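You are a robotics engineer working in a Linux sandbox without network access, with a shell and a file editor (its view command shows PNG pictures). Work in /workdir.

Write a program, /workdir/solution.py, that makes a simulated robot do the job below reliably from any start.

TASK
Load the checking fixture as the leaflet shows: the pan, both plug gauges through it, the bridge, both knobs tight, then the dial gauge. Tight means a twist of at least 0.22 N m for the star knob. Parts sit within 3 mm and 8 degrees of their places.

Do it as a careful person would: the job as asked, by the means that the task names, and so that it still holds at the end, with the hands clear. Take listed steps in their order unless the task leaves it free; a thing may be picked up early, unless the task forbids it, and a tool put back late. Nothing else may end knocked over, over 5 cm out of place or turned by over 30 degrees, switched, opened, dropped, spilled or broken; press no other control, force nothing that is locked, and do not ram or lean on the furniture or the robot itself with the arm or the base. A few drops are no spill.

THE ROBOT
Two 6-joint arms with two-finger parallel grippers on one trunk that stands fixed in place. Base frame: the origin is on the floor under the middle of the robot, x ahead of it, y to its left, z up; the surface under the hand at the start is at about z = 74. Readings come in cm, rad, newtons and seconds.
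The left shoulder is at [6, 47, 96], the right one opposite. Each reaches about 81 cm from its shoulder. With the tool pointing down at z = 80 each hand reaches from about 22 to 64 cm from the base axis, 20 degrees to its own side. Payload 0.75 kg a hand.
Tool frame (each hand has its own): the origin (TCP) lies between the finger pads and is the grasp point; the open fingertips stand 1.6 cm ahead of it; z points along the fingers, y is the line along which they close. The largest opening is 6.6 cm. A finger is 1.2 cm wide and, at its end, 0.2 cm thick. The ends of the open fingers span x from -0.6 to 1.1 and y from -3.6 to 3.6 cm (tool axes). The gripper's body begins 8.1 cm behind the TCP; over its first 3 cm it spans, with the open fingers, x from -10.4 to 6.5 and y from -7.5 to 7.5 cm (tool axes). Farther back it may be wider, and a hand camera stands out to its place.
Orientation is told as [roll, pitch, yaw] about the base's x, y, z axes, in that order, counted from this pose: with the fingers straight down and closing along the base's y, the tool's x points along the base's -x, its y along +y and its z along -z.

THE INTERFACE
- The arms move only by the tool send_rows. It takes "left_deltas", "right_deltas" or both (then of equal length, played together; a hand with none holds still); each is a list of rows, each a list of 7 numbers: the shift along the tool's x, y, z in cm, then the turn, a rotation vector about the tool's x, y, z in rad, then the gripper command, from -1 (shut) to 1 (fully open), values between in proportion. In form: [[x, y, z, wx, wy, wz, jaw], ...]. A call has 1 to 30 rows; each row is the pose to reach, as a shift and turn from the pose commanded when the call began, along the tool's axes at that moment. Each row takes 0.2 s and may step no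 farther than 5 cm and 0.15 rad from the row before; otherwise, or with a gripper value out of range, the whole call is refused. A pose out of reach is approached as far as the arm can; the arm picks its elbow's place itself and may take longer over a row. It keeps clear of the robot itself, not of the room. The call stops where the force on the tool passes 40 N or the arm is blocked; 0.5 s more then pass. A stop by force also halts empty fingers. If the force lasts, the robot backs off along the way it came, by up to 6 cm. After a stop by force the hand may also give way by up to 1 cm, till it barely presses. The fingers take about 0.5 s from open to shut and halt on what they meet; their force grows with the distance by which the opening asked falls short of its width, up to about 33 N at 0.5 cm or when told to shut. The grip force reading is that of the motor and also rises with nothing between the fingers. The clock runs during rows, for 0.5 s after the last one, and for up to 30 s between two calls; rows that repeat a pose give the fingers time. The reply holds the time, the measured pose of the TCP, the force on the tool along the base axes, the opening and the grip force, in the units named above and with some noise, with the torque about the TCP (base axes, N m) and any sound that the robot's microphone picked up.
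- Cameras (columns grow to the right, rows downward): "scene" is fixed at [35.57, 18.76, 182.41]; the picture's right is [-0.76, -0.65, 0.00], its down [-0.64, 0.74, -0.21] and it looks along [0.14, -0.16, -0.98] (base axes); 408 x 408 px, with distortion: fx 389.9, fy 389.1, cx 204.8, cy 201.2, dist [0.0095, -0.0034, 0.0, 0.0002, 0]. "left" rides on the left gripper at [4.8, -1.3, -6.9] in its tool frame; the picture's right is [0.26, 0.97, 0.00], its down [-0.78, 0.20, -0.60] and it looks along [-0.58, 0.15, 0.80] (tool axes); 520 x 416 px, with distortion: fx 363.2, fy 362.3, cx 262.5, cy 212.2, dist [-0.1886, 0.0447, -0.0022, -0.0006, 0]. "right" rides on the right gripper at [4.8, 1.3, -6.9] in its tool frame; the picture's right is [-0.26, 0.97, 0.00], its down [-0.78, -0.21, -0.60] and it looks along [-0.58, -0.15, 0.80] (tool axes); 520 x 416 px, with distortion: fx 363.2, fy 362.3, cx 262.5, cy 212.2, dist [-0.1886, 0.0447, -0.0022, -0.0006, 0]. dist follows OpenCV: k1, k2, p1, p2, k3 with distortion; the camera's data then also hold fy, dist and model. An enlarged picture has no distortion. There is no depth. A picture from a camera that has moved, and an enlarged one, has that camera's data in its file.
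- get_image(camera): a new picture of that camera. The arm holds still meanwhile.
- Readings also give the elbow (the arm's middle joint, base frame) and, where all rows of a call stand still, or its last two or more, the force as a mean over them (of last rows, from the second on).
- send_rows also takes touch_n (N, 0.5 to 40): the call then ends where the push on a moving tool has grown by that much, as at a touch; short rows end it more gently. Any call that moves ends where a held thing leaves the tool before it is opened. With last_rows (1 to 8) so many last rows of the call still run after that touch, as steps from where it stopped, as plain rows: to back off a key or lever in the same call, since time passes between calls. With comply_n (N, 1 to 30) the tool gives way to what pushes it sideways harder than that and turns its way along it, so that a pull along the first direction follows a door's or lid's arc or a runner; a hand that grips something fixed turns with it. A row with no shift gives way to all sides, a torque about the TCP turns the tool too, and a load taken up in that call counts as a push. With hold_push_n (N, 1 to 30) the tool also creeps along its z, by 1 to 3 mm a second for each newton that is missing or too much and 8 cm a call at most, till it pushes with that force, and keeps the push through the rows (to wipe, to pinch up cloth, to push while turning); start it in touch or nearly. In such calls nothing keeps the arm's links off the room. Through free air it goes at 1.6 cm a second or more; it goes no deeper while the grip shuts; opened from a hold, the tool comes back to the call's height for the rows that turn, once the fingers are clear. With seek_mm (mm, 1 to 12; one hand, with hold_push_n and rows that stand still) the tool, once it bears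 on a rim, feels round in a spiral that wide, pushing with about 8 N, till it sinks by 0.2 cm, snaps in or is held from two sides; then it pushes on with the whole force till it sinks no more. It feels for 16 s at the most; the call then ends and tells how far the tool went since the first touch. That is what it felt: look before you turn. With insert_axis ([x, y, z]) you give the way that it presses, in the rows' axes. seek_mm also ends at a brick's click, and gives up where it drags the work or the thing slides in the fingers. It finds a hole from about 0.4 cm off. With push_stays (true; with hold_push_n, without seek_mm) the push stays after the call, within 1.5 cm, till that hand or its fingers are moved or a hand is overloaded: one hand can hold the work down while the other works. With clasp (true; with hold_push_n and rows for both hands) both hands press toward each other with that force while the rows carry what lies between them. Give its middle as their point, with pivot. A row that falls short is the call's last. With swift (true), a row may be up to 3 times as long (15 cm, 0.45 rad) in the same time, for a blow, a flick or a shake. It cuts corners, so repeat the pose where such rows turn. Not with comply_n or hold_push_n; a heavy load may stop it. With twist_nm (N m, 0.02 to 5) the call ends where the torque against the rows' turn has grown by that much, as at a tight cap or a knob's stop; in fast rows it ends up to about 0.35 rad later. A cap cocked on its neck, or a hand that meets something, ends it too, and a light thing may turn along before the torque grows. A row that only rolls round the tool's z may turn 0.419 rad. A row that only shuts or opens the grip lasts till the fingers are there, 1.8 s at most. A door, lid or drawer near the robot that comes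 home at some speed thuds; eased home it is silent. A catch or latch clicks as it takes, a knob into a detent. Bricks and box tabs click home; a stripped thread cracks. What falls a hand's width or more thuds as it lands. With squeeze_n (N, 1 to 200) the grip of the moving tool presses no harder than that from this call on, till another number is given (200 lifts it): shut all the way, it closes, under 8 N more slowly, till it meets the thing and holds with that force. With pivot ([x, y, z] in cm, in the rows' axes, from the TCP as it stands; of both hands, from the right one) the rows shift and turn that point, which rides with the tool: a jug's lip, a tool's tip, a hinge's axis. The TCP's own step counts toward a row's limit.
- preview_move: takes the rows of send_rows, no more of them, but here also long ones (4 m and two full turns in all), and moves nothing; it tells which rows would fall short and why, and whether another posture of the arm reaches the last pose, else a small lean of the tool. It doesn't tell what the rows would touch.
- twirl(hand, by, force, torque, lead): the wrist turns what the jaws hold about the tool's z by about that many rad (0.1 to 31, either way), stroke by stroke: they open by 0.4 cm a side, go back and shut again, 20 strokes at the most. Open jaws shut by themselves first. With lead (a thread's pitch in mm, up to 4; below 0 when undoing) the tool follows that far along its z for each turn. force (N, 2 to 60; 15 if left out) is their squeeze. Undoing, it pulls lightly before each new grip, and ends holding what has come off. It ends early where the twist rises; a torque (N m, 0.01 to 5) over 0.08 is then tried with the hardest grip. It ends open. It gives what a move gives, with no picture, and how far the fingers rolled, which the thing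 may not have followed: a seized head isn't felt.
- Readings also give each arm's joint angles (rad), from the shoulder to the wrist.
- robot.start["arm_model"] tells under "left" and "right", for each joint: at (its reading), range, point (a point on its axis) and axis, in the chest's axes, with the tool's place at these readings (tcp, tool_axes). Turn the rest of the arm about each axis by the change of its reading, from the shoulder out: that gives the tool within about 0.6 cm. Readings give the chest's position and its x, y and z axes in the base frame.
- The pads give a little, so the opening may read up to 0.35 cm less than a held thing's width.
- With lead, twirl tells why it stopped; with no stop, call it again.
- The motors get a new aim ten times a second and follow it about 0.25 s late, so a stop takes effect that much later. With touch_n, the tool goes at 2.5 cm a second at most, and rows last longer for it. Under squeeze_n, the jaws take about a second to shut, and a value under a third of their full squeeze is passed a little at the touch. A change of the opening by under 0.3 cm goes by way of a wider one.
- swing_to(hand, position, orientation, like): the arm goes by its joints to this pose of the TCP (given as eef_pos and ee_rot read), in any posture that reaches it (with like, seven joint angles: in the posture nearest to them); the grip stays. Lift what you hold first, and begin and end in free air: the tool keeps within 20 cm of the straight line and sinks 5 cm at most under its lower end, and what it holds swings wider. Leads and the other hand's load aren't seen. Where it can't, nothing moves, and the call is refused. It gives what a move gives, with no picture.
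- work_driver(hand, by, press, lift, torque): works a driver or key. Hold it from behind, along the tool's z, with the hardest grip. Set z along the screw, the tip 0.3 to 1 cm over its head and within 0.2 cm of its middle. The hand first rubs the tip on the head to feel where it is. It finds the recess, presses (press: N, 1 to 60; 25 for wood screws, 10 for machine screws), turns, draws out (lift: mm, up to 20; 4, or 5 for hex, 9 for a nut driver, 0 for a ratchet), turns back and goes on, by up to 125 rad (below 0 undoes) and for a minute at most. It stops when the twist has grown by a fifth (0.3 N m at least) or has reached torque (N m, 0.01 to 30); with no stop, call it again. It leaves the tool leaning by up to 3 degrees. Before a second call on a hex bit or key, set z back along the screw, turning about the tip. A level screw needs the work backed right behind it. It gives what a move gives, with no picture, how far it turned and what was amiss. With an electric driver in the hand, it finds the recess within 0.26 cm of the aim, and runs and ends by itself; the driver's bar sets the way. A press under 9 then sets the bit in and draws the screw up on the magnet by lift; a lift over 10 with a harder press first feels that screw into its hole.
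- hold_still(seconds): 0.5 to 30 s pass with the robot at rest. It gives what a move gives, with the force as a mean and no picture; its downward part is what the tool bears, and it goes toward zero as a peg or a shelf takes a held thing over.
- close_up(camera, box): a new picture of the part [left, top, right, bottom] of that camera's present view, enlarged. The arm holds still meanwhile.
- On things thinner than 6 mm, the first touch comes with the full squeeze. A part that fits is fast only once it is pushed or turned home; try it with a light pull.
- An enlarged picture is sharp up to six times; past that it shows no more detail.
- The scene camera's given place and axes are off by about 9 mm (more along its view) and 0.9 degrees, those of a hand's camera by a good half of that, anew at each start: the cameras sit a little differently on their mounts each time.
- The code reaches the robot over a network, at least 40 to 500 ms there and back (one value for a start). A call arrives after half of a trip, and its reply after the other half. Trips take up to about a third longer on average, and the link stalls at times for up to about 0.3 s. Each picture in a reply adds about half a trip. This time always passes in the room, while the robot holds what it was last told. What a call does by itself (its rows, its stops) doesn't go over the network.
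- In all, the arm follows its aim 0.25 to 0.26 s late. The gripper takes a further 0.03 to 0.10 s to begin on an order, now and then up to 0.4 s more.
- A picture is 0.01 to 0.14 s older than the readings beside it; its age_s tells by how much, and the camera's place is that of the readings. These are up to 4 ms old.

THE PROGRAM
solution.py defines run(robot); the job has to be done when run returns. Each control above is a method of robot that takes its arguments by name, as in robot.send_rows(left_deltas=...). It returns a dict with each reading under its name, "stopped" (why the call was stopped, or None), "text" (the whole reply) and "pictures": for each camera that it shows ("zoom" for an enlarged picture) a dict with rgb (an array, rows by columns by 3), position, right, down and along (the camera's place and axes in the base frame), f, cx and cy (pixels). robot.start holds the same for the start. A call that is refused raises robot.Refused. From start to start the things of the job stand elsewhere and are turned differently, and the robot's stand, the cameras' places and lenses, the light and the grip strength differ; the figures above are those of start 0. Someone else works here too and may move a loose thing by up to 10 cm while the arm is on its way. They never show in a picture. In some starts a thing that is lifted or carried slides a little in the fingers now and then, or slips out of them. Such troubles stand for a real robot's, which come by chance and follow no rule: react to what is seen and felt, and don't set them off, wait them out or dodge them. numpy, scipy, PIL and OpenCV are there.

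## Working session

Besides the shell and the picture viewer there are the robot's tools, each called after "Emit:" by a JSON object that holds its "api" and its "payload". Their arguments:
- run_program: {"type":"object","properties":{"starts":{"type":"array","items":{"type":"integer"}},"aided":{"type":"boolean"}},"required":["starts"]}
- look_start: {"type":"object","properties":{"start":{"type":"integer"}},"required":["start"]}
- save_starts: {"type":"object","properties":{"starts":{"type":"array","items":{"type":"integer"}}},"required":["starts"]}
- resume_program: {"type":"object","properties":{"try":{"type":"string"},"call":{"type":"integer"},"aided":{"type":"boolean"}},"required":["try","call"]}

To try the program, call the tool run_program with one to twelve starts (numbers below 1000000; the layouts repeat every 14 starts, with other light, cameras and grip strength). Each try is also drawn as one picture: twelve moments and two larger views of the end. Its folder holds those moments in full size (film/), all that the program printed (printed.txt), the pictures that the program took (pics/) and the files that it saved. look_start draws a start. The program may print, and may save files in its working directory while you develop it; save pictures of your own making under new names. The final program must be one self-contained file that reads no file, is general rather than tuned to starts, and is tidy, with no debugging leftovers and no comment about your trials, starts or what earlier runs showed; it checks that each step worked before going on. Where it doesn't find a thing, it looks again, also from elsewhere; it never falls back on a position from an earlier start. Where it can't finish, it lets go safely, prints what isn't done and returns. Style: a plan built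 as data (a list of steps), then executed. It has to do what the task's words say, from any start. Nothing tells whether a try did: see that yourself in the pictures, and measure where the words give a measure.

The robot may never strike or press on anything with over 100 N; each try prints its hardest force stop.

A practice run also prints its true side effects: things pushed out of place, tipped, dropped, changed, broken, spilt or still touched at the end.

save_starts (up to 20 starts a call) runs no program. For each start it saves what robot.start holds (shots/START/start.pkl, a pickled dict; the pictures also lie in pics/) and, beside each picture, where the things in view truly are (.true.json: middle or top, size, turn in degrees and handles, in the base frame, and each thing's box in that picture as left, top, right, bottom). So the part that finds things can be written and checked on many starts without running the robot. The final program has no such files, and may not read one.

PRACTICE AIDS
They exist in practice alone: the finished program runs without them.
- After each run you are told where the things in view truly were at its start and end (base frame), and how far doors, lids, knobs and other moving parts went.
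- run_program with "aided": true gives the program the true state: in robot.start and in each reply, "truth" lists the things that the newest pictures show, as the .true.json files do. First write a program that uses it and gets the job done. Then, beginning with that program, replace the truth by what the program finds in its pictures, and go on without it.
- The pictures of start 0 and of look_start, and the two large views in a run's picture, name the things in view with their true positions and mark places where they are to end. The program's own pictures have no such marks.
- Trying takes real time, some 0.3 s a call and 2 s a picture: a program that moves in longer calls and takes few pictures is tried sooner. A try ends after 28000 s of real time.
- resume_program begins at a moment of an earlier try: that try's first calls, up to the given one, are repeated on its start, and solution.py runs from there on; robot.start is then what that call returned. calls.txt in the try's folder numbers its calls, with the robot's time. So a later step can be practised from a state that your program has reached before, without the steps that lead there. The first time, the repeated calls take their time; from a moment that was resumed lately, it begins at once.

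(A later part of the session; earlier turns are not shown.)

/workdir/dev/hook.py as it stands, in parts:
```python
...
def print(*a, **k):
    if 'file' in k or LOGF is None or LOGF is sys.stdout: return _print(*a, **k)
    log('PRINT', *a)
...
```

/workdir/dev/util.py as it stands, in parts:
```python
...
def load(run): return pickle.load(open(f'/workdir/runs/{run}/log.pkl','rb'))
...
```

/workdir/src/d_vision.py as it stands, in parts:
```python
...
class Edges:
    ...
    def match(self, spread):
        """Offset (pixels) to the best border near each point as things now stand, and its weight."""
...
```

```bash
cd /workdir && grep -n -B3 -A6 "didn't get hold" runs/014_start18/log.txt runs/014_start9/log.txt | cut -c1-330; grep -A40 "^78 " runs/014_start18/calls_dev.txt | cut -c1-220
```

```text
runs/014_start18/log.txt-27-[76 161s] route star k 6.6 r@s35(64,-2) lean40 a80 o1.8 c3.6 > r@50(59,-53) lean5 a80 o1.8 c0.5 > r@50(59,-53) lean55 a30 o1.8 c0.5 > r@0(54,-12) lean30 a30 o1.8 c0.3
runs/014_start18/log.txt-28-[87 184s]   ! send_rows None ['right hand out of reach, approached as far as the arm can: row 1 (row 1: joint 2 at its end (1 is at the shoulder); short by 0.5 cm and 0.0 rad)']
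runs/014_start18/log.txt-29-[89 186s] settle 6 [ 3.4   3.   12.75]
runs/014_start18/log.txt:30:[92 190s] PRINT Trying again: the fingers didn't get hold of the star knob
runs/014_start18/log.txt-31-[92 190s] route pan 0.7 l@s0(51,21) lean16 a16 o1.8 c0.2 > l@0(49,-1) lean16 a16 o1.8 c0.5
runs/014_start18/log.txt-32-[92 190s] route round  0.9 l@s0(39,2) lean21 a20 o1.8 c0.3 > l@0(51,3) lean20 a20 o1.2 c0.5
runs/014_start18/log.txt-33-[92 190s] route square 1.1 r@s0(48,-31) lean20 a20 o1.8 c0.1 > r@0(57,-6) lean20 a20 o1.2 c1.0
runs/014_start18/log.txt-34-[92 190s] route bridge 0.6 l@s0(60,29) lean36 a36 o1.8 c0.2 > l@0(54,-1) lean36 a36 o1.8 c0.4
runs/014_start18/log.txt-35-[92 190s] route star k inf 
runs/014_start18/log.txt-36-[92 190s] route star k 1.3 r@s0(64,-34) lean10 a10 o1.8 c0.0 > r@1(31,0) lean10 a10 o1.8 c0.0 > l@1(31,0) lean10 a10 o1.8 c0.0 > l@0(54,9) lean10 a10 o1.8 c0.0
--
runs/014_start9/log.txt-102-[312 449s] inspect left star k [64.07 11.13 74.96] tilt 1.5 moved [-0.06 -0.   -0.05] low -0.05 score 0.48
runs/014_start9/log.txt-103-[312 449s] route star k 0.7 l@s0(64,11) lean29 a30 o1.8 c0.5 > l@0(51,11) lean30 a30 o1.8 c0.3
runs/014_start9/log.txt-104-[325 472s] settle 6 [ 1.19 -0.01 10.04]
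runs/014_start9/log.txt:105:[328 476s] PRINT Trying again: the fingers didn't get hold of the star knob
runs/014_start9/log.txt-106-[328 476s] route star k 1.2 r@s0(46,-40) lean5 a40 o1.8 c0.4 > r@0(51,11) lean40 a40 o1.8 c0.8
runs/014_start9/log.txt-107-[328 476s] route star k 0.7 l@s0(64,11) lean29 a30 o1.8 c0.5 > l@0(51,11) lean30 a30 o1.8 c0.3
runs/014_start9/log.txt-108-[328 476s] route star k 0.7 l@s0(64,11) lean29 a30 o1.8 c0.5 > l@0(51,11) lean30 a30 o1.8 c0.3
runs/014_start9/log.txt-109-[334 487s] inspect left star k [64.1  11.1  74.89] tilt 0.8 moved [ 0.02 -0.03 -0.06] low -0.11 score 0.45
runs/014_start9/log.txt-110-[334 487s] route star k 0.8 l@s0(64,11) lean29 a30 o1.8 c0.5 > l@0(51,11) lean30 a30 o1.8 c0.3
runs/014_start9/log.txt-111-[345 507s] settle 4 [0.36 0.02 1.24]
78 172.4 send_rows right n6 p[61.86, -0.4, 82.57] F[-12.0, -9.9, 1.6] T[0.17, -0.13, -0.03] w5.1 g0.1 q[0.677, 1.126, 0.0, 0.665, 0.119, 0.588, 0.333]
     moved [-22.79   6.39  -5.79  61.58 -27.58 145.69] miss [ 0.   -0.16 -0.11  0.23 -0.06  0.18] lag [ 0.21  0.54  0.52 -0.2   0.17  0.34]
79 174.0 send_rows right n5 p[61.78, -0.51, 80.82] F[-12.6, -9.2, 2.6] T[-0.21, 0.17, 0.05] w5.1 g0.1 q[0.677, 1.161, 0.0, 0.649, 0.113, 0.588, 0.325]
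     moved [ 0.    1.37  0.   -0.13 -1.02 -0.31] miss [ 0.02  0.57 -0.95 -0.2   1.02 -0.14] lag [ 0.02  1.14 -0.57 -0.45  1.2   0.2 ]
80 174.8 send_rows right n1 p[61.89, -0.44, 81.26] F[-7.9, -5.6, -0.1] T[0.14, -0.15, -0.02] w5.1 g0.1 q[0.677, 1.159, 0.0, 0.639, 0.112, 0.595, 0.326]
82 177.4 send_rows right n9 p[62.17, -0.07, 80.44] F[-5.8, -5.6, 4.6] T[-0.18, 0.17, 0.03] w5.1 g0.1 q[0.677, 1.187, 0.0, 0.621, 0.126, 0.56, 0.318]
     moved [ 0.    2.33  0.    0.36 -2.33 -0.04] miss [ 0.03 -0.7  -1.01  0.43  0.35 -0.44] lag [ 0.03  0.33 -0.64  0.02  1.08 -0.21]
83 180.4 send_rows right n12 p[62.39, -0.08, 80.58] F[-17.3, -12.8, 7.6] T[-0.09, 0.03, 0.05] w5.1 g0.0 q[0.677, 1.187, 0.0, 0.623, 0.117, 0.545, 0.326]
     moved [ 0.    1.91  0.   -0.58 -0.31  0.57] miss [-0.02 -1.93  0.11  0.08 -0.56 -0.09] lag [-0.01 -1.45  0.48  0.02  0.45 -0.21]
84 181.4 send_rows right n2 p[62.0, -0.37, 79.83] F[-9.9, -7.5, 5.8] T[-0.05, -0.03, 0.03] w5.1 g0.0 q[0.677, 1.189, 0.0, 0.632, 0.117, 0.564, 0.314]
     urged [ 0.    0.94  0.   -0.1   1.58  0.13] went [-0.02  0.09  0.51  0.    1.09 -0.68] lag [-0.01 -0.92  0.88  0.45 -0.41 -0.6 ]
85 182.4 send_rows right n2 p[62.25, -0.28, 80.35] F[-24.7, -18.1, 8.7] T[-0.11, 0.26, 0.01] w5.1 g0.1 q[0.677, 1.187, 0.0, 0.623, 0.108, 0.562, 0.328]
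     urged [ 0.    1.33  0.    0.15 -0.82  0.55] went [ 0.01 -0.09 -0.51 -0.52 -0.12  0.8 ] lag [ 0.01 -1.49 -0.14 -0.57  1.13  0.46]
86 183.3 send_rows right n2 p[62.31, -0.09, 80.31] F[-8.6, -5.7, 8.1] T[-0.22, 0.16, 0.05] w5.1 g0.1 q[0.677, 1.189, 0.0, 0.625, 0.122, 0.546, 0.319]
     urged [ 0.    2.    0.    0.6  -0.64 -0.2 ] went [-0.    0.15  0.11  0.79 -0.93 -0.53] lag [ 0.   -1.93  0.49  0.28  0.15 -0.42]
87 184.2 send_rows right n2 p[62.3, -0.1, 80.29] F[-8.1, -6.5, 8.6] T[-0.16, 0.14, 0.01] w5.1 g0.1 q[0.677, 1.189, 0.0, 0.627, 0.122, 0.545, 0.319]
     urged [ 0.    2.29  0.   -0.09 -0.42  0.23] went [-0.   -0.03  0.1   0.01 -0.07  0.02] lag [ 0.   -2.39  0.47  0.43  0.8  -0.  ]
88 185.1 send_rows right n2 p[62.27, -0.15, 79.91] F[-8.5, -6.8, 9.0] T[-0.17, 0.16, 0.04] w5.1 g0.1 q[0.677, 1.19, 0.0, 0.637, 0.122, 0.529, 0.318]
     urged [ 0.    2.75  0.    0.02 -1.06  0.09] went [ 0.01  0.1   0.62  0.02 -0.88 -0.05] lag [ 0.01 -2.72  0.99  0.21  0.62  0.04]
89 186.1 send_rows right n2 p[62.17, -0.25, 79.25] F[-6.6, -5.0, 6.9] T[-0.14, 0.2, 0.03] w5.1 g0.1 q[0.677, 1.192, 0.0, 0.656, 0.122, 0.508, 0.323]
     urged [ 0.    2.65  0.    0.08 -1.13  0.05] went [ 0.02  0.12  1.07  0.02 -1.22  0.29] lag [ 0.03 -2.61  1.44  0.07  0.36  0.36]
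90 186.9 send_rows right n1 p[61.88, -0.57, 78.44] F[5.7, 4.1, -2.7] T[0.07, -0.01, 0.05] w5.1 g0.0 q[0.677, 1.192, 0.0, 0.677, 0.124, 0.504, 0.319]
91 187.9 send_rows right n2 p[61.88, -0.59, 78.47] F[-1.9, -0.2, -3.3] T[0.14, -0.18, -0.02] w5.1 g0.0 q[0.677, 1.192, 0.0, 0.677, 0.124, 0.506, 0.319]
92 190.3 send_rows right n8 p[61.76, -0.79, 83.42] F[4.6, 3.8, -4.5] T[0.09, -0.22, -0.03] w5.1 g0.1 q[0.675, 1.093, 0.0, 0.703, 0.106, 0.585, 0.326]
     moved [ 0.   -4.28  0.   -0.61  4.64  0.7 ] miss [-0.05 -1.38  1.48 -0.41 -0.12 -0.29] lag [-0.04  1.76  1.86  0.05 -0.16  0.02]
93 198.9 send_rows right n9 p[55.85, -7.69, 90.78] F[12.7, 8.5, -1.5] T[-0.01, -0.19, -0.06] w6.6 g0.0 q[0.539, 0.813, 0.0, 0.923, 0.492, 1.04, 0.391]
     moved [ -7.74 -15.71  11.78  22.03  26.06   3.67] miss [-0.09 -0.36  0.81  0.07  0.    0.04] lag [ 0.13  2.    1.01  0.07 -0.13  0.11]
94 199.7 send_rows right n1 p[55.81, -7.77, 90.7] F[-8.2, -4.7, -2.7] T[0.13, -0.14, -0.08] w6.6 g0.1 q[0.539, 0.812, 0.0, 0.925, 0.489, 1.042, 0.396]
96 204.2 send_rows right n18 p[52.73, 1.54, 83.92] F[0.6, 1.2, 2.1] T[-0.14, 0.12, -0.14] w6.6 g0.1 q[0.925, 0.946, 0.0, 0.97, -0.677, 0.71, 2.327]
     moved [ 22.25   7.75   3.07 -67.84 -18.84 111.5 ] miss [-0.09 -0.07 -0.49  1.03 -0.17 -0.85] lag [-0.3  -0.21  0.25  1.16  0.39 -0.74]
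97 204.9 send_rows right n1 p[52.59, 1.53, 83.8] F[-2.6, -2.1, -0.7] T[0.13, -0.11, 0.14] w6.6 g0.0 q[0.925, 0.944, 0.0, 0.972, -0.663, 0.71, 2.318]
99 211.9 send_rows right n18 p[61.66, -0.81, 82.08] F[-12.0, -8.3, 1.1] T[0.04, -0.13, -0.02] w5.1 g0.1 q[0.67, 1.121, 0.0, 0.684, 0.147, 0.593, 0.312]
     moved [ -14.49   10.29  -17.08   46.02   -6.85 -115.14] miss [-0.13 -0.15  0.6   0.39  0.15  0.21] lag [ 0.02 -0.29  1.14  0.45  0.58  0.02]
100 213.7 send_rows right n6 p[61.58, -0.79, 80.98] F[-4.1, -3.1, 1.9] T[-0.16, 0.17, 0.09] w5.1 g0.0 q[0.67, 1.129, 0.0, 0.712, 0.164, 0.548, 0.284]
     moved [ 0.    1.1   0.    0.64 -1.93 -1.23] miss [ 0.   -0.66  1.58  0.34 -0.66 -0.38] lag [-0.12 -0.91  2.28  0.71 -0.12 -0.4 ]
101 214.5 send_rows right n1 p[61.32, -1.0, 80.33] F[8.7, 6.7, -1.9] T[0.02, 0.02, -0.01] w5.1 g0.0 q[0.67, 1.131, 0.0, 0.723, 0.164, 0.55, 0.284]
103 217.3 send_rows right n10 p[61.4, -1.12, 77.88] F[-5.3, -4.3, 3.5] T[-0.19, 0.17, 0.03] w5.1 g0.1 q[0.672, 1.168, 0.0, 0.742, 0.162, 0.482, 0.286]
     moved [ 0.    1.93  0.    0.72 -4.41 -0.76] miss [ 0.06  0.15  1.02 -0.82  0.48  0.9 ] lag [-0.06 -0.63  1.71 -0.18  0.49  0.57]
104 219.9 send_rows right n10 p[61.58, -0.95, 77.72] F[-4.6, -4.7, 5.1] T[-0.31, 0.17, 0.0] w5.1 g0.1 q[0.672, 1.168, 0.0, 0.761, 0.178, 0.431, 0.274]
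     moved [ 0.    0.3   0.    0.99 -2.69 -1.1 ] miss [ 0.03 -0.26  1.11 -0.09 -0.24  0.4 ] lag [-0.09 -0.92  1.79  0.    0.16  0.63]
105 220.9 send_rows right n2 p[61.66, -0.87, 77.68] F[3.0, 1.9, 8.4] T[-0.48, 0.22, -0.07] w5.07 g0.0 q[0.672, 1.169, 0.0, 0.764, 0.187, 0.414, 0.251]
```

```bash
cd /workdir && grep -A34 "^313 " runs/014_start9/calls_dev.txt | cut -c1-220; echo; grep -A24 "^335 " runs/014_start9/calls_dev.txt | cut -c1-220; python3 - <<'E'
import pickle
s=pickle.load(open('/workdir/shots/0/start.pkl','rb'))
print(s['arm_model']['left']['range'])
E
```

```text
313 457.3 send_rows left n30 p[64.31, 9.61, 81.0] F[-3.3, 2.3, 2.6] T[0.12, 0.15, 0.01] w5.08 g0.1 q[0.56, 1.098, 0.0, 0.688, 0.044, 0.801, -0.084]
314 458.1 send_rows left n1 p[64.31, 9.6, 80.99] F[-3.5, 1.9, 2.1] T[0.12, 0.16, -0.01] w5.08 g0.0 q[0.562, 1.098, 0.0, 0.688, 0.044, 0.801, -0.084]
     moved [  26.97    7.97  -21.83  -70.14  -16.65 -104.59] miss [-0.03  0.14 -0.61  0.19  0.13 -0.04] lag [-0.14  0.47  0.36  0.24  0.03  0.02]
315 459.9 send_rows left n6 p[64.04, 9.67, 79.49] F[-4.9, 2.9, 2.8] T[0.15, 0.13, 0.0] w5.08 g0.0 q[0.562, 1.122, 0.0, 0.684, 0.051, 0.801, -0.086]
     moved [ 0.    1.28  0.   -0.06 -0.63 -0.09] miss [-0.01  0.1  -0.24  0.47  0.62 -0.02] lag [ 0.01  0.55  0.11 -0.    0.62  0.01]
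316 460.8 send_rows left n1 p[64.18, 9.56, 80.2] F[-2.9, 2.1, -0.4] T[0.01, 0.05, 0.0] w5.08 g0.1 q[0.562, 1.121, 0.0, 0.665, 0.051, 0.815, -0.086]
318 463.2 send_rows left n8 p[64.34, 9.65, 78.08] F[3.2, -2.1, 2.6] T[0.1, 0.12, -0.04] w5.08 g0.0 q[0.56, 1.157, 0.0, 0.665, 0.042, 0.775, -0.084]
     moved [ 0.    2.19  0.   -0.42 -1.9  -0.06] miss [-0.01 -0.1  -0.01 -0.09 -0.41  0.15] lag [ 0.01  0.43  0.34 -0.18  0.09  0.16]
319 465.4 send_rows left n8 p[64.22, 9.73, 77.25] F[-1.8, 1.6, 3.1] T[0.13, 0.16, -0.03] w5.08 g0.0 q[0.56, 1.164, 0.0, 0.681, 0.042, 0.754, -0.084]
     moved [ 0.    0.89  0.    0.18 -0.44 -0.24] miss [ 0.   -0.53  0.89 -0.17 -0.78  0.26] lag [ 0.03 -0.08  1.25 -0.34 -0.61  0.39]
320 466.4 send_rows left n2 p[64.01, 9.78, 76.68] F[4.7, -2.9, 2.1] T[0.16, 0.16, -0.02] w5.08 g0.1 q[0.56, 1.169, 0.0, 0.686, 0.047, 0.752, -0.086]
     urged [ 0.    0.15  0.    0.18 -0.08 -0.27] went [ 0.    0.32  0.3   0.29 -0.11 -0.11] lag [ 0.02  0.2   0.65  0.06 -0.24  0.15]
321 467.4 send_rows left n2 p[64.12, 9.83, 77.25] F[8.9, -6.2, -4.5] T[-0.04, -0.16, -0.01] w5.08 g0.0 q[0.56, 1.159, 0.0, 0.691, 0.047, 0.754, -0.096]
     urged [ 0.   -0.14  0.   -0.09 -0.46 -0.19] went [-0.07 -0.63  0.26 -0.02  0.12 -0.59] lag [-0.05  2.93  0.61  0.15  0.26 -0.2 ]
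322 468.3 send_rows left n2 p[63.92, 9.98, 76.37] F[-15.2, 9.0, 3.1] T[-0.1, -0.1, 0.02] w5.08 g0.0 q[0.559, 1.169, 0.0, 0.693, 0.054, 0.752, -0.096]
     urged [ 0.    0.33  0.    0.28 -0.76  0.09] went [-0.09  0.66  0.15  0.39 -0.11  0.01] lag [-0.07  0.35  0.5   0.07  0.43 -0.09]
323 469.3 send_rows left n2 p[64.06, 9.81, 77.63] F[18.0, -11.0, -4.4] T[0.15, 0.17, -0.03] w5.08 g0.0 q[0.559, 1.143, 0.0, 0.707, 0.059, 0.747, -0.106]
     urged [ 0.   -0.51  0.    0.32 -0.66 -0.31] went [ 0.   -1.47  0.81  0.31 -0.29 -0.57] lag [ 0.02  2.47  1.16 -0.21  0.07 -0.06]
324 470.6 send_rows left n3 p[63.96, 9.81, 76.38] F[4.8, -3.7, 6.2] T[0.29, 0.11, 0.02] w5.08 g0.0 q[0.557, 1.162, 0.0, 0.712, 0.066, 0.724, -0.105]
     urged [ 0.    1.    0.    0.07 -1.62  0.19] went [-0.03  1.08  0.28  0.43 -1.33  0.07] lag [-0.01  0.11  0.63  0.22 -0.01 -0.35]
325 471.9 send_rows left n3 p[64.29, 9.74, 78.0] F[10.8, -6.2, -5.9] T[-0.07, -0.02, 0.0] w5.08 g0.0 q[0.557, 1.138, 0.0, 0.714, 0.059, 0.73, -0.103]
     urged [ 0.   -0.82  0.   -0.24  0.12  0.03] went [-0.02 -1.45  0.09 -0.42  0.34  0.1 ] lag [ 0.01  2.79  0.44 -0.07  0.11  0.01]
326 472.6 send_rows left n1 p[64.22, 9.76, 77.95] F[3.8, -2.7, -0.5] T[-0.03, -0.05, 0.0] w5.08 g0.1 q[0.557, 1.138, 0.0, 0.714, 0.059, 0.735, -0.103]
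327 473.6 send_rows left n2 p[64.22, 9.76, 77.95] F[4.4, -2.5, -0.8] T[-0.05, -0.03, 0.03] w5.08 g0.1 q[0.557, 1.136, 0.0, 0.714, 0.059, 0.735, -0.103]
328 475.8 send_rows left n8 p[64.37, 9.84, 82.16] F[16.8, -10.7, -3.5] T[-0.06, 0.01, 0.02] w5.08 g0.0 q[0.555, 1.07, 0.0, 0.705, 0.054, 0.803, -0.094]
     moved [ 0.   -3.68  0.   -0.16  3.57  0.24] miss [-0.11 -0.13 -0.49 -0.13  0.38  0.27] lag [-0.09  3.28 -0.13  0.07  0.33 -0.1 ]
329 479.1 send_rows left n9 p[56.39, 13.85, 91.48] F[12.7, -8.1, -0.5] T[0.0, -0.18, -0.02] w6.57 g0.0 q[0.536, 0.698, 0.0, 1.044, 0.159, 1.052, 0.281]
     moved [ -1.04 -21.    19.26   6.01  14.82  21.58] miss [-0.07 -0.34  0.12 -0.01 -0.59 -0.09] lag [ 0.11  2.64  0.35 -0.31 -0.33 -0.24]
330 479.9 send_rows left n1 p[56.28, 13.86, 91.42] F[-0.2, 1.0, -0.5] T[-0.13, -0.15, 0.02] w6.57 g0.0 q[0.536, 0.698, 0.0, 1.045, 0.161, 1.056, 0.281]
332 485.9 send_rows left n26 p[64.08, 20.22, 82.08] F[3.3, -0.2, 2.2] T[0.02, 0.01, -0.18] w6.57 g0.1 q[0.173, 1.031, 0.0, 1.077, 1.337, 1.002, 1.691]
     moved [-20.8   19.11   1.24  67.15  -3.32  81.42] miss [-0.   -0.01  0.59  0.21  0.21 -0.65] lag [ 0.13 -0.06  0.88 -0.1  -0.17 -0.88]
333 486.8 send_rows left n1 p[64.05, 20.23, 82.07] F[2.0, -0.4, -1.7] T[0.06, -0.1, 0.11] w6.57 g0.1 q[0.173, 1.031, 0.0, 1.079, 1.337, 1.002, 1.688]
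335 495.4 send_rows left n30 p[63.79, 9.81, 79.81] F[-15.5, 10.9, 1.3] T[-0.02, -0.05, 0.02] w5.08 g0.2 q[0.567, 1.098, 0.0, 0.719, 0.019, 0.787, -0.072]
336 496.2 send_rows left n1 p[63.8, 9.8, 79.83] F[-15.2, 9.8, 1.8] T[-0.01, -0.09, 0.03] w5.08 g0.1 q[0.567, 1.1, 0.0, 0.719, 0.019, 0.787, -0.072]
     moved [  22.6     3.64  -21.38  -75.68  -12.25 -100.2 ] miss [ 0.02  0.28  0.76  0.18 -0.08 -0.63] lag [-0.12  0.29  1.24  0.28 -0.29 -0.29]

335 495.4 send_rows left n30 p[63.79, 9.81, 79.81] F[-15.5, 10.9, 1.3] T[-0.02, -0.05, 0.02] w5.08 g0.2 q[0.567, 1.098, 0.0, 0.719, 0.019, 0.787, -0.072]
336 496.2 send_rows left n1 p[63.8, 9.8, 79.83] F[-15.2, 9.8, 1.8] T[-0.01, -0.09, 0.03] w5.08 g0.1 q[0.567, 1.1, 0.0, 0.719, 0.019, 0.787, -0.072]
     moved [  22.6     3.64  -21.38  -75.68  -12.25 -100.2 ] miss [ 0.02  0.28  0.76  0.18 -0.08 -0.63] lag [-0.12  0.29  1.24  0.28 -0.29 -0.29]
337 498.2 send_rows left n7 p[64.02, 9.72, 79.37] F[-12.1, 6.7, 1.6] T[0.11, 0.19, -0.01] w5.08 g0.0 q[0.567, 1.112, 0.0, 0.714, 0.014, 0.77, -0.052]
     moved [ 0.    0.56  0.   -0.25 -1.8   0.69] miss [ 0.02  0.14 -0.3  -0.04  0.81  0.43] lag [ 0.02  0.37  0.62 -0.18  0.54  0.27]
338 498.9 send_rows left n1 p[64.24, 9.53, 80.12] F[-12.8, 6.6, 0.9] T[0.0, -0.18, -0.01] w5.08 g0.1 q[0.567, 1.108, 0.0, 0.696, 0.019, 0.78, -0.054]
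340 501.4 send_rows left n8 p[64.28, 9.57, 77.85] F[-14.4, 9.5, 3.5] T[0.04, 0.14, -0.02] w5.08 g0.1 q[0.567, 1.154, 0.0, 0.682, 0.016, 0.754, -0.066]
     moved [ 0.    2.18  0.   -0.23 -1.8  -0.35] miss [-0.    0.39 -0.82  0.05  0.32 -0.35] lag [-0.    0.74  0.1  -0.12  0.6  -0.16]
341 503.4 send_rows left n7 p[64.41, 9.5, 77.46] F[-15.7, 9.5, 2.2] T[-0.03, 0.02, 0.0] w5.08 g0.1 q[0.567, 1.168, 0.0, 0.67, 0.016, 0.747, -0.058]
     moved [ 0.    0.75  0.   -0.03 -0.38  0.33] miss [-0.01  0.03 -0.68  0.05  0.    0.13] lag [-0.01  0.69  0.23 -0.09  0.54  0.04]
342 504.4 send_rows left n2 p[64.26, 9.58, 77.33] F[-14.5, 9.9, 2.8] T[-0.1, -0.13, 0.01] w5.08 g0.1 q[0.567, 1.168, 0.0, 0.67, 0.016, 0.759, -0.058]
     urged [ 0.    0.15  0.   -0.01  0.78 -0.16] went [ 0.01  0.02 -0.03 -0.    0.65  0.01] lag [ 0.01  0.55  0.89  0.09 -0.19  0.04]
343 505.4 send_rows left n2 p[64.33, 9.55, 77.32] F[-15.7, 10.1, 2.7] T[-0.08, -0.14, 0.02] w5.08 g0.1 q[0.567, 1.173, 0.0, 0.66, 0.016, 0.763, -0.058]
     urged [ 0.    0.27  0.   -0.04  0.01 -0.15] went [-0.01  0.29 -0.56 -0.    0.24 -0.  ] lag [-0.01  0.71  0.35  0.11  0.39 -0.22]
344 506.3 send_rows left n2 p[64.31, 9.57, 77.08] F[6.5, -4.3, 1.4] T[0.09, 0.18, 0.0] w5.08 g0.0 q[0.567, 1.175, 0.0, 0.663, 0.016, 0.757, -0.058]
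     urged [ 0.    0.3   0.    0.01  0.22 -0.19] went [-0.    0.14  0.19  0.   -0.35 -0.  ] lag [-0.    0.53  1.1   0.06 -0.64  0.05]
345 507.3 send_rows left n2 p[64.23, 9.64, 77.03] F[0.8, -0.5, -2.0] T[-0.13, -0.13, -0.02] w5.08 g0.0 q[0.567, 1.173, 0.0, 0.665, 0.016, 0.763, -0.058]
     urged [ 0.   -0.08  0.    0.02  0.58 -0.2 ] went [-0.01 -0.08  0.11 -0.01  0.33 -0.  ] lag [-0.01  1.88  1.02  0.02 -0.31  0.06]
346 508.1 send_rows left n1 p[64.26, 9.62, 77.07] F[-1.2, 1.3, -0.8] T[0.03, 0.07, -0.01] w5.08 g0.1 q[0.567, 1.173, 0.0, 0.665, 0.016, 0.761, -0.058]
347 509.2 send_rows left n2 p[64.36, 9.62, 77.12] F[11.1, -6.9, 0.1] T[0.07, 0.18, 0.0] w3.22 g32.6 q[0.567, 1.175, 0.0, 0.665, 0.01, 0.756, -0.049]
348 511.4 send_rows left n8 p[64.35, 9.61, 81.81] F[2.0, -1.4, -5.0] T[-0.09, -0.14, -0.02] w3.22 g32.3 q[0.567, 1.094, 0.0, 0.665, 0.01, 0.833, -0.049]
     moved [ 0.   -4.37  0.    0.    4.33 -0.01] miss [ 0.   -0.19  0.03  0.    0.08 -0.01] lag [ 0.01  2.85  0.95 -0.09 -0.13  0.  ]
349 512.3 send_rows left n1 p[64.45, 9.64, 81.97] F[-8.3, 6.0, -1.5] T[-0.11, -0.04, 0.03] w3.22 g33.5 q[0.567, 1.094, 0.0, 0.663, 0.005, 0.833, -0.038]
352 517.1 send_rows left n17 p[51.5, 8.64, 88.85] F[-0.8, 0.5, -0.5] T[-0.08, -0.1, -0.05] w3.22 g32.8 q[0.805, 0.658, 0.0, 1.251, -0.424, 0.853, 0.981]
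     moved [ 13.51 -25.14  34.51 -24.71   1.05  57.69] miss [ 0.08  0.17 -0.78  0.12  0.14  0.72] lag [-0.05  0.7   0.01  0.37 -0.01 -0.03]
[[-3.05433, 3.05433], [-1.81514, 1.22173], [0.0, 0.0], [0.03491, 3.10669], [-3.05433, 3.05433], [-1.8326, 2.19911], [-3.05433, 3.05433]]
```

```bash
cd /workdir && sed -n 20,60p runs/014_start18/log.txt | cut -c1-260; ls runs/014_start18/dbg | head -40;  ls runs/014_start9/dbg | grep -E "^03[0-4]"
```

```text
[69 139s] route star k inf 
[69 139s] route star k 1.3 r@s0(64,-34) lean10 a10 o1.8 c0.0 > r@1(31,0) lean10 a10 o1.8 c0.0 > l@1(31,0) lean10 a10 o1.8 c0.0 > l@0(54,9) lean10 a10 o1.8 c0.0
[69 139s] route star k inf 
[69 139s] route dial g 1.0 r@s0(43,-18) lean46 a20 o1.8 c0.8 > r@0(54,-2) lean20 a20 o1.8 c0.2
[69 139s] route star k 6.5 r@s33(64,-2) lean43 a70 o1.8 c3.5 > r@50(59,-53) lean15 a70 o1.8 c0.5 > r@50(59,-53) lean55 a30 o1.8 c0.5 > r@0(54,-12) lean30 a30 o1.8 c0.3
[69 139s] route star k 6.5 r@s33(64,-2) lean43 a70 o1.8 c3.5 > r@50(59,-53) lean15 a70 o1.8 c0.5 > r@50(59,-53) lean55 a30 o1.8 c0.5 > r@0(54,-12) lean30 a30 o1.8 c0.3
[76 161s] inspect right star k [64.08 -1.26 75.08] tilt 44.8 moved [ 0.05 -0.01 -0.22] low -0.22 score 0.40
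[76 161s] route star k 6.6 r@s35(64,-2) lean40 a80 o1.8 c3.6 > r@50(59,-53) lean5 a80 o1.8 c0.5 > r@50(59,-53) lean55 a30 o1.8 c0.5 > r@0(54,-12) lean30 a30 o1.8 c0.3
[87 184s]   ! send_rows None ['right hand out of reach, approached as far as the arm can: row 1 (row 1: joint 2 at its end (1 is at the shoulder); short by 0.5 cm and 0.0 rad)']
[89 186s] settle 6 [ 3.4   3.   12.75]
[92 190s] PRINT Trying again: the fingers didn't get hold of the star knob
[92 190s] route pan 0.7 l@s0(51,21) lean16 a16 o1.8 c0.2 > l@0(49,-1) lean16 a16 o1.8 c0.5
[92 190s] route round  0.9 l@s0(39,2) lean21 a20 o1.8 c0.3 > l@0(51,3) lean20 a20 o1.2 c0.5
[92 190s] route square 1.1 r@s0(48,-31) lean20 a20 o1.8 c0.1 > r@0(57,-6) lean20 a20 o1.2 c1.0
[92 190s] route bridge 0.6 l@s0(60,29) lean36 a36 o1.8 c0.2 > l@0(54,-1) lean36 a36 o1.8 c0.4
[92 190s] route star k inf 
[92 190s] route star k 1.3 r@s0(64,-34) lean10 a10 o1.8 c0.0 > r@1(31,0) lean10 a10 o1.8 c0.0 > l@1(31,0) lean10 a10 o1.8 c0.0 > l@0(54,9) lean10 a10 o1.8 c0.0
[92 190s] route star k inf 
[92 190s] route dial g 1.0 r@s0(43,-18) lean46 a20 o1.8 c0.8 > r@0(54,-2) lean20 a20 o1.8 c0.2
[92 190s] route star k 6.6 r@s35(64,-2) lean40 a80 o1.8 c3.6 > r@50(59,-53) lean5 a80 o1.8 c0.5 > r@50(59,-53) lean55 a30 o1.8 c0.5 > r@0(54,-12) lean30 a30 o1.8 c0.3
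[92 190s] route star k 6.6 r@s35(64,-2) lean40 a80 o1.8 c3.6 > r@50(59,-53) lean5 a80 o1.8 c0.5 > r@50(59,-53) lean55 a30 o1.8 c0.5 > r@0(54,-12) lean30 a30 o1.8 c0.3
[98 205s] inspect right star k [64.02 -1.35 75.16] tilt 45.3 moved [-0.06 -0.08  0.08] low -0.14 score 0.42
[98 205s] route star k 6.6 r@s35(64,-2) lean40 a80 o1.8 c3.6 > r@50(59,-53) lean5 a80 o1.8 c0.5 > r@50(59,-53) lean55 a30 o1.8 c0.5 > r@0(54,-12) lean30 a30 o1.8 c0.3
[110 226s] settle 6 [-2.11 -1.27 -0.56]
[116 231s] gauge S star k [63.9  -2.11 78.84] tilt 42.0 score 0.67 change [-2.26  0.06  0.19]mm [ 0.93 -0.93  0.19]deg
[116 231s] picked star knob width 3.2 of 3.3
[116 231s] route star k 2.5 r@50(59,-52) lean7 a78 o1.8 c0.0 > r@50(59,-53) lean55 a30 o1.8 c0.5 > r@0(54,-12) lean30 a30 o1.8 c0.3
[120 240s] gauge S star k [ 57.96 -51.83  77.78] tilt 85.7 score 0.40 change [-0.05  0.03  0.1 ]mm [ 0.59  0.43 -0.13]deg
[120 240s] route star k 2.5 r@50(59,-52) lean6 a79 o1.8 c0.0 > r@50(59,-53) lean55 a30 o1.8 c0.5 > r@0(54,-12) lean30 a30 o1.8 c0.3
[123 246s] trim 1 calls; miss [-1.76 -0.03 -0.06] [ 0.58  0.06 -0.31] above 0.79
[127 250s] press 4 calls; above -0.26 off [-1.2  0.1 -2.6] [ 0.64 -0.15 -0.77] F [-4.3, 1.2, 3.6]
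[131 255s] CHECKPOINT get all parts within reach
[131 255s] STEP seat the pan
[131 255s] route pan 0.7 l@s0(51,21) lean16 a16 o1.8 c0.2 > l@0(49,-1) lean16 a16 o1.8 c0.5
[137 265s] inspect left pan [46.32 23.34 75.4 ] tilt 0.0 moved [ 0.03 -0.11 -0.  ] low -0.00 score 0.59
[137 265s] route pan 0.7 l@s0(51,21) lean16 a16 o1.8 c0.2 > l@0(49,-1) lean16 a16 o1.8 c0.5
[143 276s] settle 0 [-0.57  0.73  0.14]
[149 281s] gauge S pan [45.9  23.5  79.22] tilt 1.2 score 0.49 change [-0.07 -0.47  0.76]mm [-1.07  1.25 -0.38]deg
[149 281s] picked pan width 0.16 of 0.2
[149 281s] route pan 0.3 l@0(49,-1) lean16 a16 o1.8 c0.3
[158 303s] gauge W pan [54.11 -1.64 84.16] tilt 0.7 score 0.47 change [-0.61  0.4  -0.41]mm [-0.1  -0.91  0.65]deg
0076_inspect.jpg
0076_inspect.pkl
0081_check_unmoved.pkl
0098_inspect.jpg
0098_inspect.pkl
0102_check_unmoved.pkl
0116_gauge.jpg
0116_gauge_grip.pkl
0120_gauge.jpg
0120_gauge_grip.pkl
0137_inspect.jpg
0137_inspect.pkl
0141_check_unmoved.pkl
0149_gauge.jpg
0149_gauge_grip.pkl
0158_gauge.jpg
0158_gauge_grip.pkl
0163_gauge.jpg
0163_gauge_grip.pkl
0181_locate.jpg
0181_locate.pkl
0188_inspect.jpg
0188_inspect.pkl
0192_check_unmoved.pkl
0200_gauge.jpg
0200_gauge_grip.pkl
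0207_gauge.jpg
0207_gauge_grip.pkl
0213_gauge.jpg
0213_gauge_grip.pkl
0231_locate.jpg
0231_locate.pkl
0238_inspect.jpg
0238_inspect.pkl
0242_check_unmoved.pkl
0252_gauge.jpg
0252_gauge_grip.pkl
0261_gauge.jpg
0261_gauge_grip.pkl
0267_gauge.jpg
0305_locate.jpg
0305_locate.pkl
0312_inspect.jpg
0312_inspect.pkl
0317_check_unmoved.pkl
0334_inspect.jpg
0334_inspect.pkl
0339_check_unmoved.pkl
```

```bash
cd /workdir && python3 - <<'E'
import glob,re
for f in sorted(glob.glob('runs/*/calls_dev.txt')):
    m={'left':[], 'right':[]}
    for l in open(f):
        x=re.match(r'(\d+) \S+ \w+ (\w+) .* q\[(.*?)\]',l)
        if x: m[x[2]].append((float(x[3].split(',')[1]),int(x[1])))
    print(f,[sorted(v)[-3:] for v in m.values()])
E
grep calibrated runs/014_start18/log.txt
```

```text
runs/009_start18/calls_dev.txt [[(1.073, 337), (1.11, 35), (1.11, 36)], [(1.058, 249), (1.065, 250), (1.065, 251)]]
runs/009_start20/calls_dev.txt [[(1.077, 101), (1.079, 94), (1.08, 97)], [(1.028, 53), (1.098, 59), (1.098, 60)]]
runs/010_start18/calls_dev.txt [[(-0.428, 2), (0.394, 1)], [(1.065, 59), (1.066, 54), (1.066, 57)]]
runs/011_start18/calls_dev.txt [[(0.808, 80), (0.925, 82), (0.925, 83)], [(0.911, 99), (0.937, 92), (0.937, 93)]]
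runs/012_start1/calls_dev.txt [[(1.061, 123), (1.124, 22), (1.124, 23)], [(1.086, 130), (1.086, 137), (1.087, 138)]]
runs/012_start11/calls_dev.txt [[(1.028, 40), (1.091, 34), (1.093, 33)], [(1.058, 81), (1.079, 72), (1.079, 73)]]
runs/012_start18/calls_dev.txt [[(1.049, 130), (1.108, 31), (1.108, 32)], [(1.025, 144), (1.052, 49), (1.056, 50)]]
runs/012_start20/calls_dev.txt [[(1.122, 133), (1.129, 81), (1.131, 82)], [(1.164, 148), (1.164, 149), (1.164, 150)]]
runs/013_start1/calls_dev.txt [[(1.183, 128), (1.183, 130), (1.185, 129)], [(1.117, 306), (1.155, 47), (1.161, 48)]]
runs/013_start3/calls_dev.txt [[(1.107, 139), (1.107, 140), (1.107, 141)], [(1.079, 471), (1.183, 50), (1.183, 51)]]
runs/013_start6/calls_dev.txt [[(1.129, 259), (1.129, 260), (1.129, 261)], [(1.131, 238), (1.133, 239), (1.134, 240)]]
runs/013_start8/calls_dev.txt [[(1.103, 386), (1.103, 387), (1.103, 388)], [(1.115, 262), (1.115, 264), (1.115, 265)]]
runs/014_start13/calls_dev.txt [[(1.094, 234), (1.096, 231), (1.096, 232)], [(1.059, 458), (1.059, 459), (1.059, 460)]]
runs/014_start14/calls_dev.txt [[(1.175, 268), (1.175, 269), (1.175, 270)], [(1.084, 1010), (1.091, 66), (1.091, 67)]]
runs/014_start18/calls_dev.txt [[(1.086, 177), (1.105, 31), (1.105, 32)], [(1.192, 89), (1.192, 90), (1.192, 91)]]
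runs/014_start2/calls_dev.txt [[(1.134, 118), (1.134, 119), (1.134, 120)], [(1.063, 568), (1.063, 569), (1.063, 570)]]
runs/014_start21/calls_dev.txt [[(1.14, 134), (1.196, 45), (1.197, 46)], [(1.141, 295), (1.141, 297), (1.143, 296)]]
runs/014_start25/calls_dev.txt [[(1.021, 481), (1.026, 453), (1.026, 454)], [(1.103, 50), (1.131, 54), (1.131, 55)]]
runs/014_start5/calls_dev.txt [[(1.073, 152), (1.073, 153), (1.147, 121)], [(1.21, 86), (1.215, 88), (1.216, 87)]]
runs/014_start9/calls_dev.txt [[(1.173, 346), (1.175, 344), (1.175, 347)], [(1.079, 642), (1.1, 196), (1.1, 197)]]
```

```bash
cd /workdir && cat runs/*/log.txt | grep "  ! " | sed 's/^\[[^]]*\] *//' | sed 's/[0-9.]\+/N/g' | cut -c1-260 | sort | uniq -c | sort -rn | head -20; python3 - <<'E'
import json,glob
for s in (5,7):
    for f in glob.glob(f'/workdir/shots/{s}/pics/*scene*.true.json'):
        d=json.load(open(f)); 
        for t in (d if isinstance(d,list) else d.get('things',d)): print(s,{k:t[k] for k in ('name','centre','yaw','tilt') if k in t})
E
grep -n "PRINT\|bridge" runs/014_start5/log.txt | cut -c1-200 | head -20; ls runs/014_start5/dbg
```

```text
    687 ! send_rows None ['stops so far: N, the hardest at N N']
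     27 ! send_rows stopped in row N (left hand): the force on the tool passed its limit at N N (the readings are from after the stop); the commanded pose is now the measured one ['stops so far: N, the hardest at N N', 'stopped in row N (left hand): the force on the t
     18 ! send_rows stopped in row N (left hand): the torque grew by the amount asked; the commanded pose is now the measured one ['stops so far: N, the hardest at N N', 'stopped in row N (left hand): the torque grew by the amount asked; the commanded pose is now the 
     15 ! send_rows stopped in row N (left hand): the held thing left the tool; the commanded pose is now the measured one ['stops so far: N, the hardest at N N', 'stopped in row N (left hand): the held thing left the tool; the commanded pose is now the measured one']
     11 ! twirl the jaws are shut, and hold nothing ['fingers rolled: N', 'strokes: N', 'stopped: the jaws are shut, and hold nothing']
      8 ! twirl None ['fingers rolled: N', 'strokes: N']
      6 ! send_rows stopped in row N (right hand): the held thing left the tool; the commanded pose is now the measured one []
      5 ! send_rows stopped in row N (right hand): the force on the tool passed its limit at N N (the readings are from after the stop); the commanded pose is now the measured one []
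      5 ! send_rows stopped in row N (left hand): the force on the tool passed its limit at N N (the readings are from after the stop); the commanded pose is now the measured one []
      4 ! send_rows stopped in row N (left hand): the held thing left the tool; the commanded pose is now the measured one []
      3 ! twirl the arm has no room for the strokes ['fingers rolled: N', 'strokes: N', 'stopped: the arm has no room for the strokes']
      2 ! send_rows stopped in row N (left hand): the held thing left the tool; the commanded pose is now the measured one ['stopped in row N (left hand): the held thing left the tool; the commanded pose is now the measured one']
      1 ! twirl the grip shut on nothing ['fingers rolled: N', 'strokes: N', 'stopped: the grip shut on nothing']
      1 ! twirl the force on the tool changed by as much as was asked; the commanded pose is now the measured one ['stopped: the force on the tool changed by as much as was asked; the commanded pose is now the measured one', 'fingers rolled: N', 'strokes: N']
      1 ! swing_to None ['stops so far: N, the hardest at N N']
      1 ! send_rows stopped in row N (right hand): the torque grew by the amount asked; the commanded pose is now the measured one ['stopped in row N (right hand): the torque grew by the amount asked; the commanded pose is now the measured one']
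      1 ! send_rows stopped in row N (left hand): the torque grew by the amount asked; the commanded pose is now the measured one ['stopped in row N (left hand): the torque grew by the amount asked; the commanded pose is now the measured one']
      1 ! send_rows None ['right hand out of reach, approached as far as the arm can: row N (row N: joint N at its end (N is at the shoulder); short by N cm and N rad)']
5 {'name': 'cover pan', 'centre': [47.9, 23.6, 75.4], 'yaw': 60.0, 'tilt': 0}
5 {'name': 'round plug gauge', 'centre': [62.6, -32.8, 74.9], 'yaw': 95.0, 'tilt': 90}
5 {'name': 'square plug gauge', 'centre': [67.2, -25.0, 76.2], 'yaw': -20.0, 'tilt': 0}
5 {'name': 'clamp bridge', 'centre': [64.6, 9.3, 74.6], 'yaw': 84.0, 'tilt': 0}
5 {'name': 'dial gauge', 'centre': [39.5, -23.7, 75.3], 'yaw': 134.0, 'tilt': 67}
5 {'name': 'star knob', 'centre': [53.1, -34.0, 76.6], 'yaw': 133.0, 'tilt': 0}
5 {'name': 'star knob', 'centre': [47.2, -45.4, 75.2], 'yaw': -7.0, 'tilt': 45}
5:[11 12s] find bridge bridge [63.98  9.11 74.59] tilt 0.0
19:[73 128s] route bridge inf 
36:[109 188s] route bridge inf 
37:[109 188s] route bridge inf 
38:[115 198s] inspect left bridge [63.94  9.08 74.59] tilt 0.0 moved [-0.04 -0.03  0.  ] low 0.00 score 0.78
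39:[115 198s] route bridge inf 
41:[122 216s] PRINT Trying again: the bridge was hemmed in
42:[124 216s] find bridge bridge [65.75  8.91 74.59] tilt 0.0
46:[124 216s] route bridge inf 
52:[124 216s] route bridge inf 
53:[124 216s] route bridge inf 
54:[130 229s] inspect left bridge [65.71  8.9  74.59] tilt 0.0 moved [-0.03 -0.01 -0.  ] low -0.00 score 0.77
55:[130 229s] route bridge inf 
56:[130 229s] PRINT Trying again: there is no way to take the bridge
60:[130 229s] route bridge inf 
66:[130 229s] route bridge inf 
67:[130 229s] route bridge inf 
68:[134 237s] inspect left bridge [65.72  8.93 74.59] tilt 0.0 moved [ 0.01  0.03 -0.  ] low -0.00 score 0.72
69:[134 237s] route bridge inf 
70:[134 237s] PRINT Trying again: there is no way to take the bridge
0079_inspect.jpg
0079_inspect.pkl
0083_check_unmoved.pkl
0092_gauge.jpg
0092_gauge_grip.pkl
0096_gauge.jpg
0096_gauge_grip.pkl
0115_inspect.jpg
0115_inspect.pkl
0117_check_unmoved.pkl
0130_inspect.jpg
0130_inspect.pkl
0134_inspect.jpg
0134_inspect.pkl
0138_inspect.jpg
0138_inspect.pkl
0142_inspect.jpg
0142_inspect.pkl
0146_inspect.jpg
0146_inspect.pkl
0150_inspect.jpg
0150_inspect.pkl
0154_inspect.jpg
0154_inspect.pkl
ck_0073.pkl
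```

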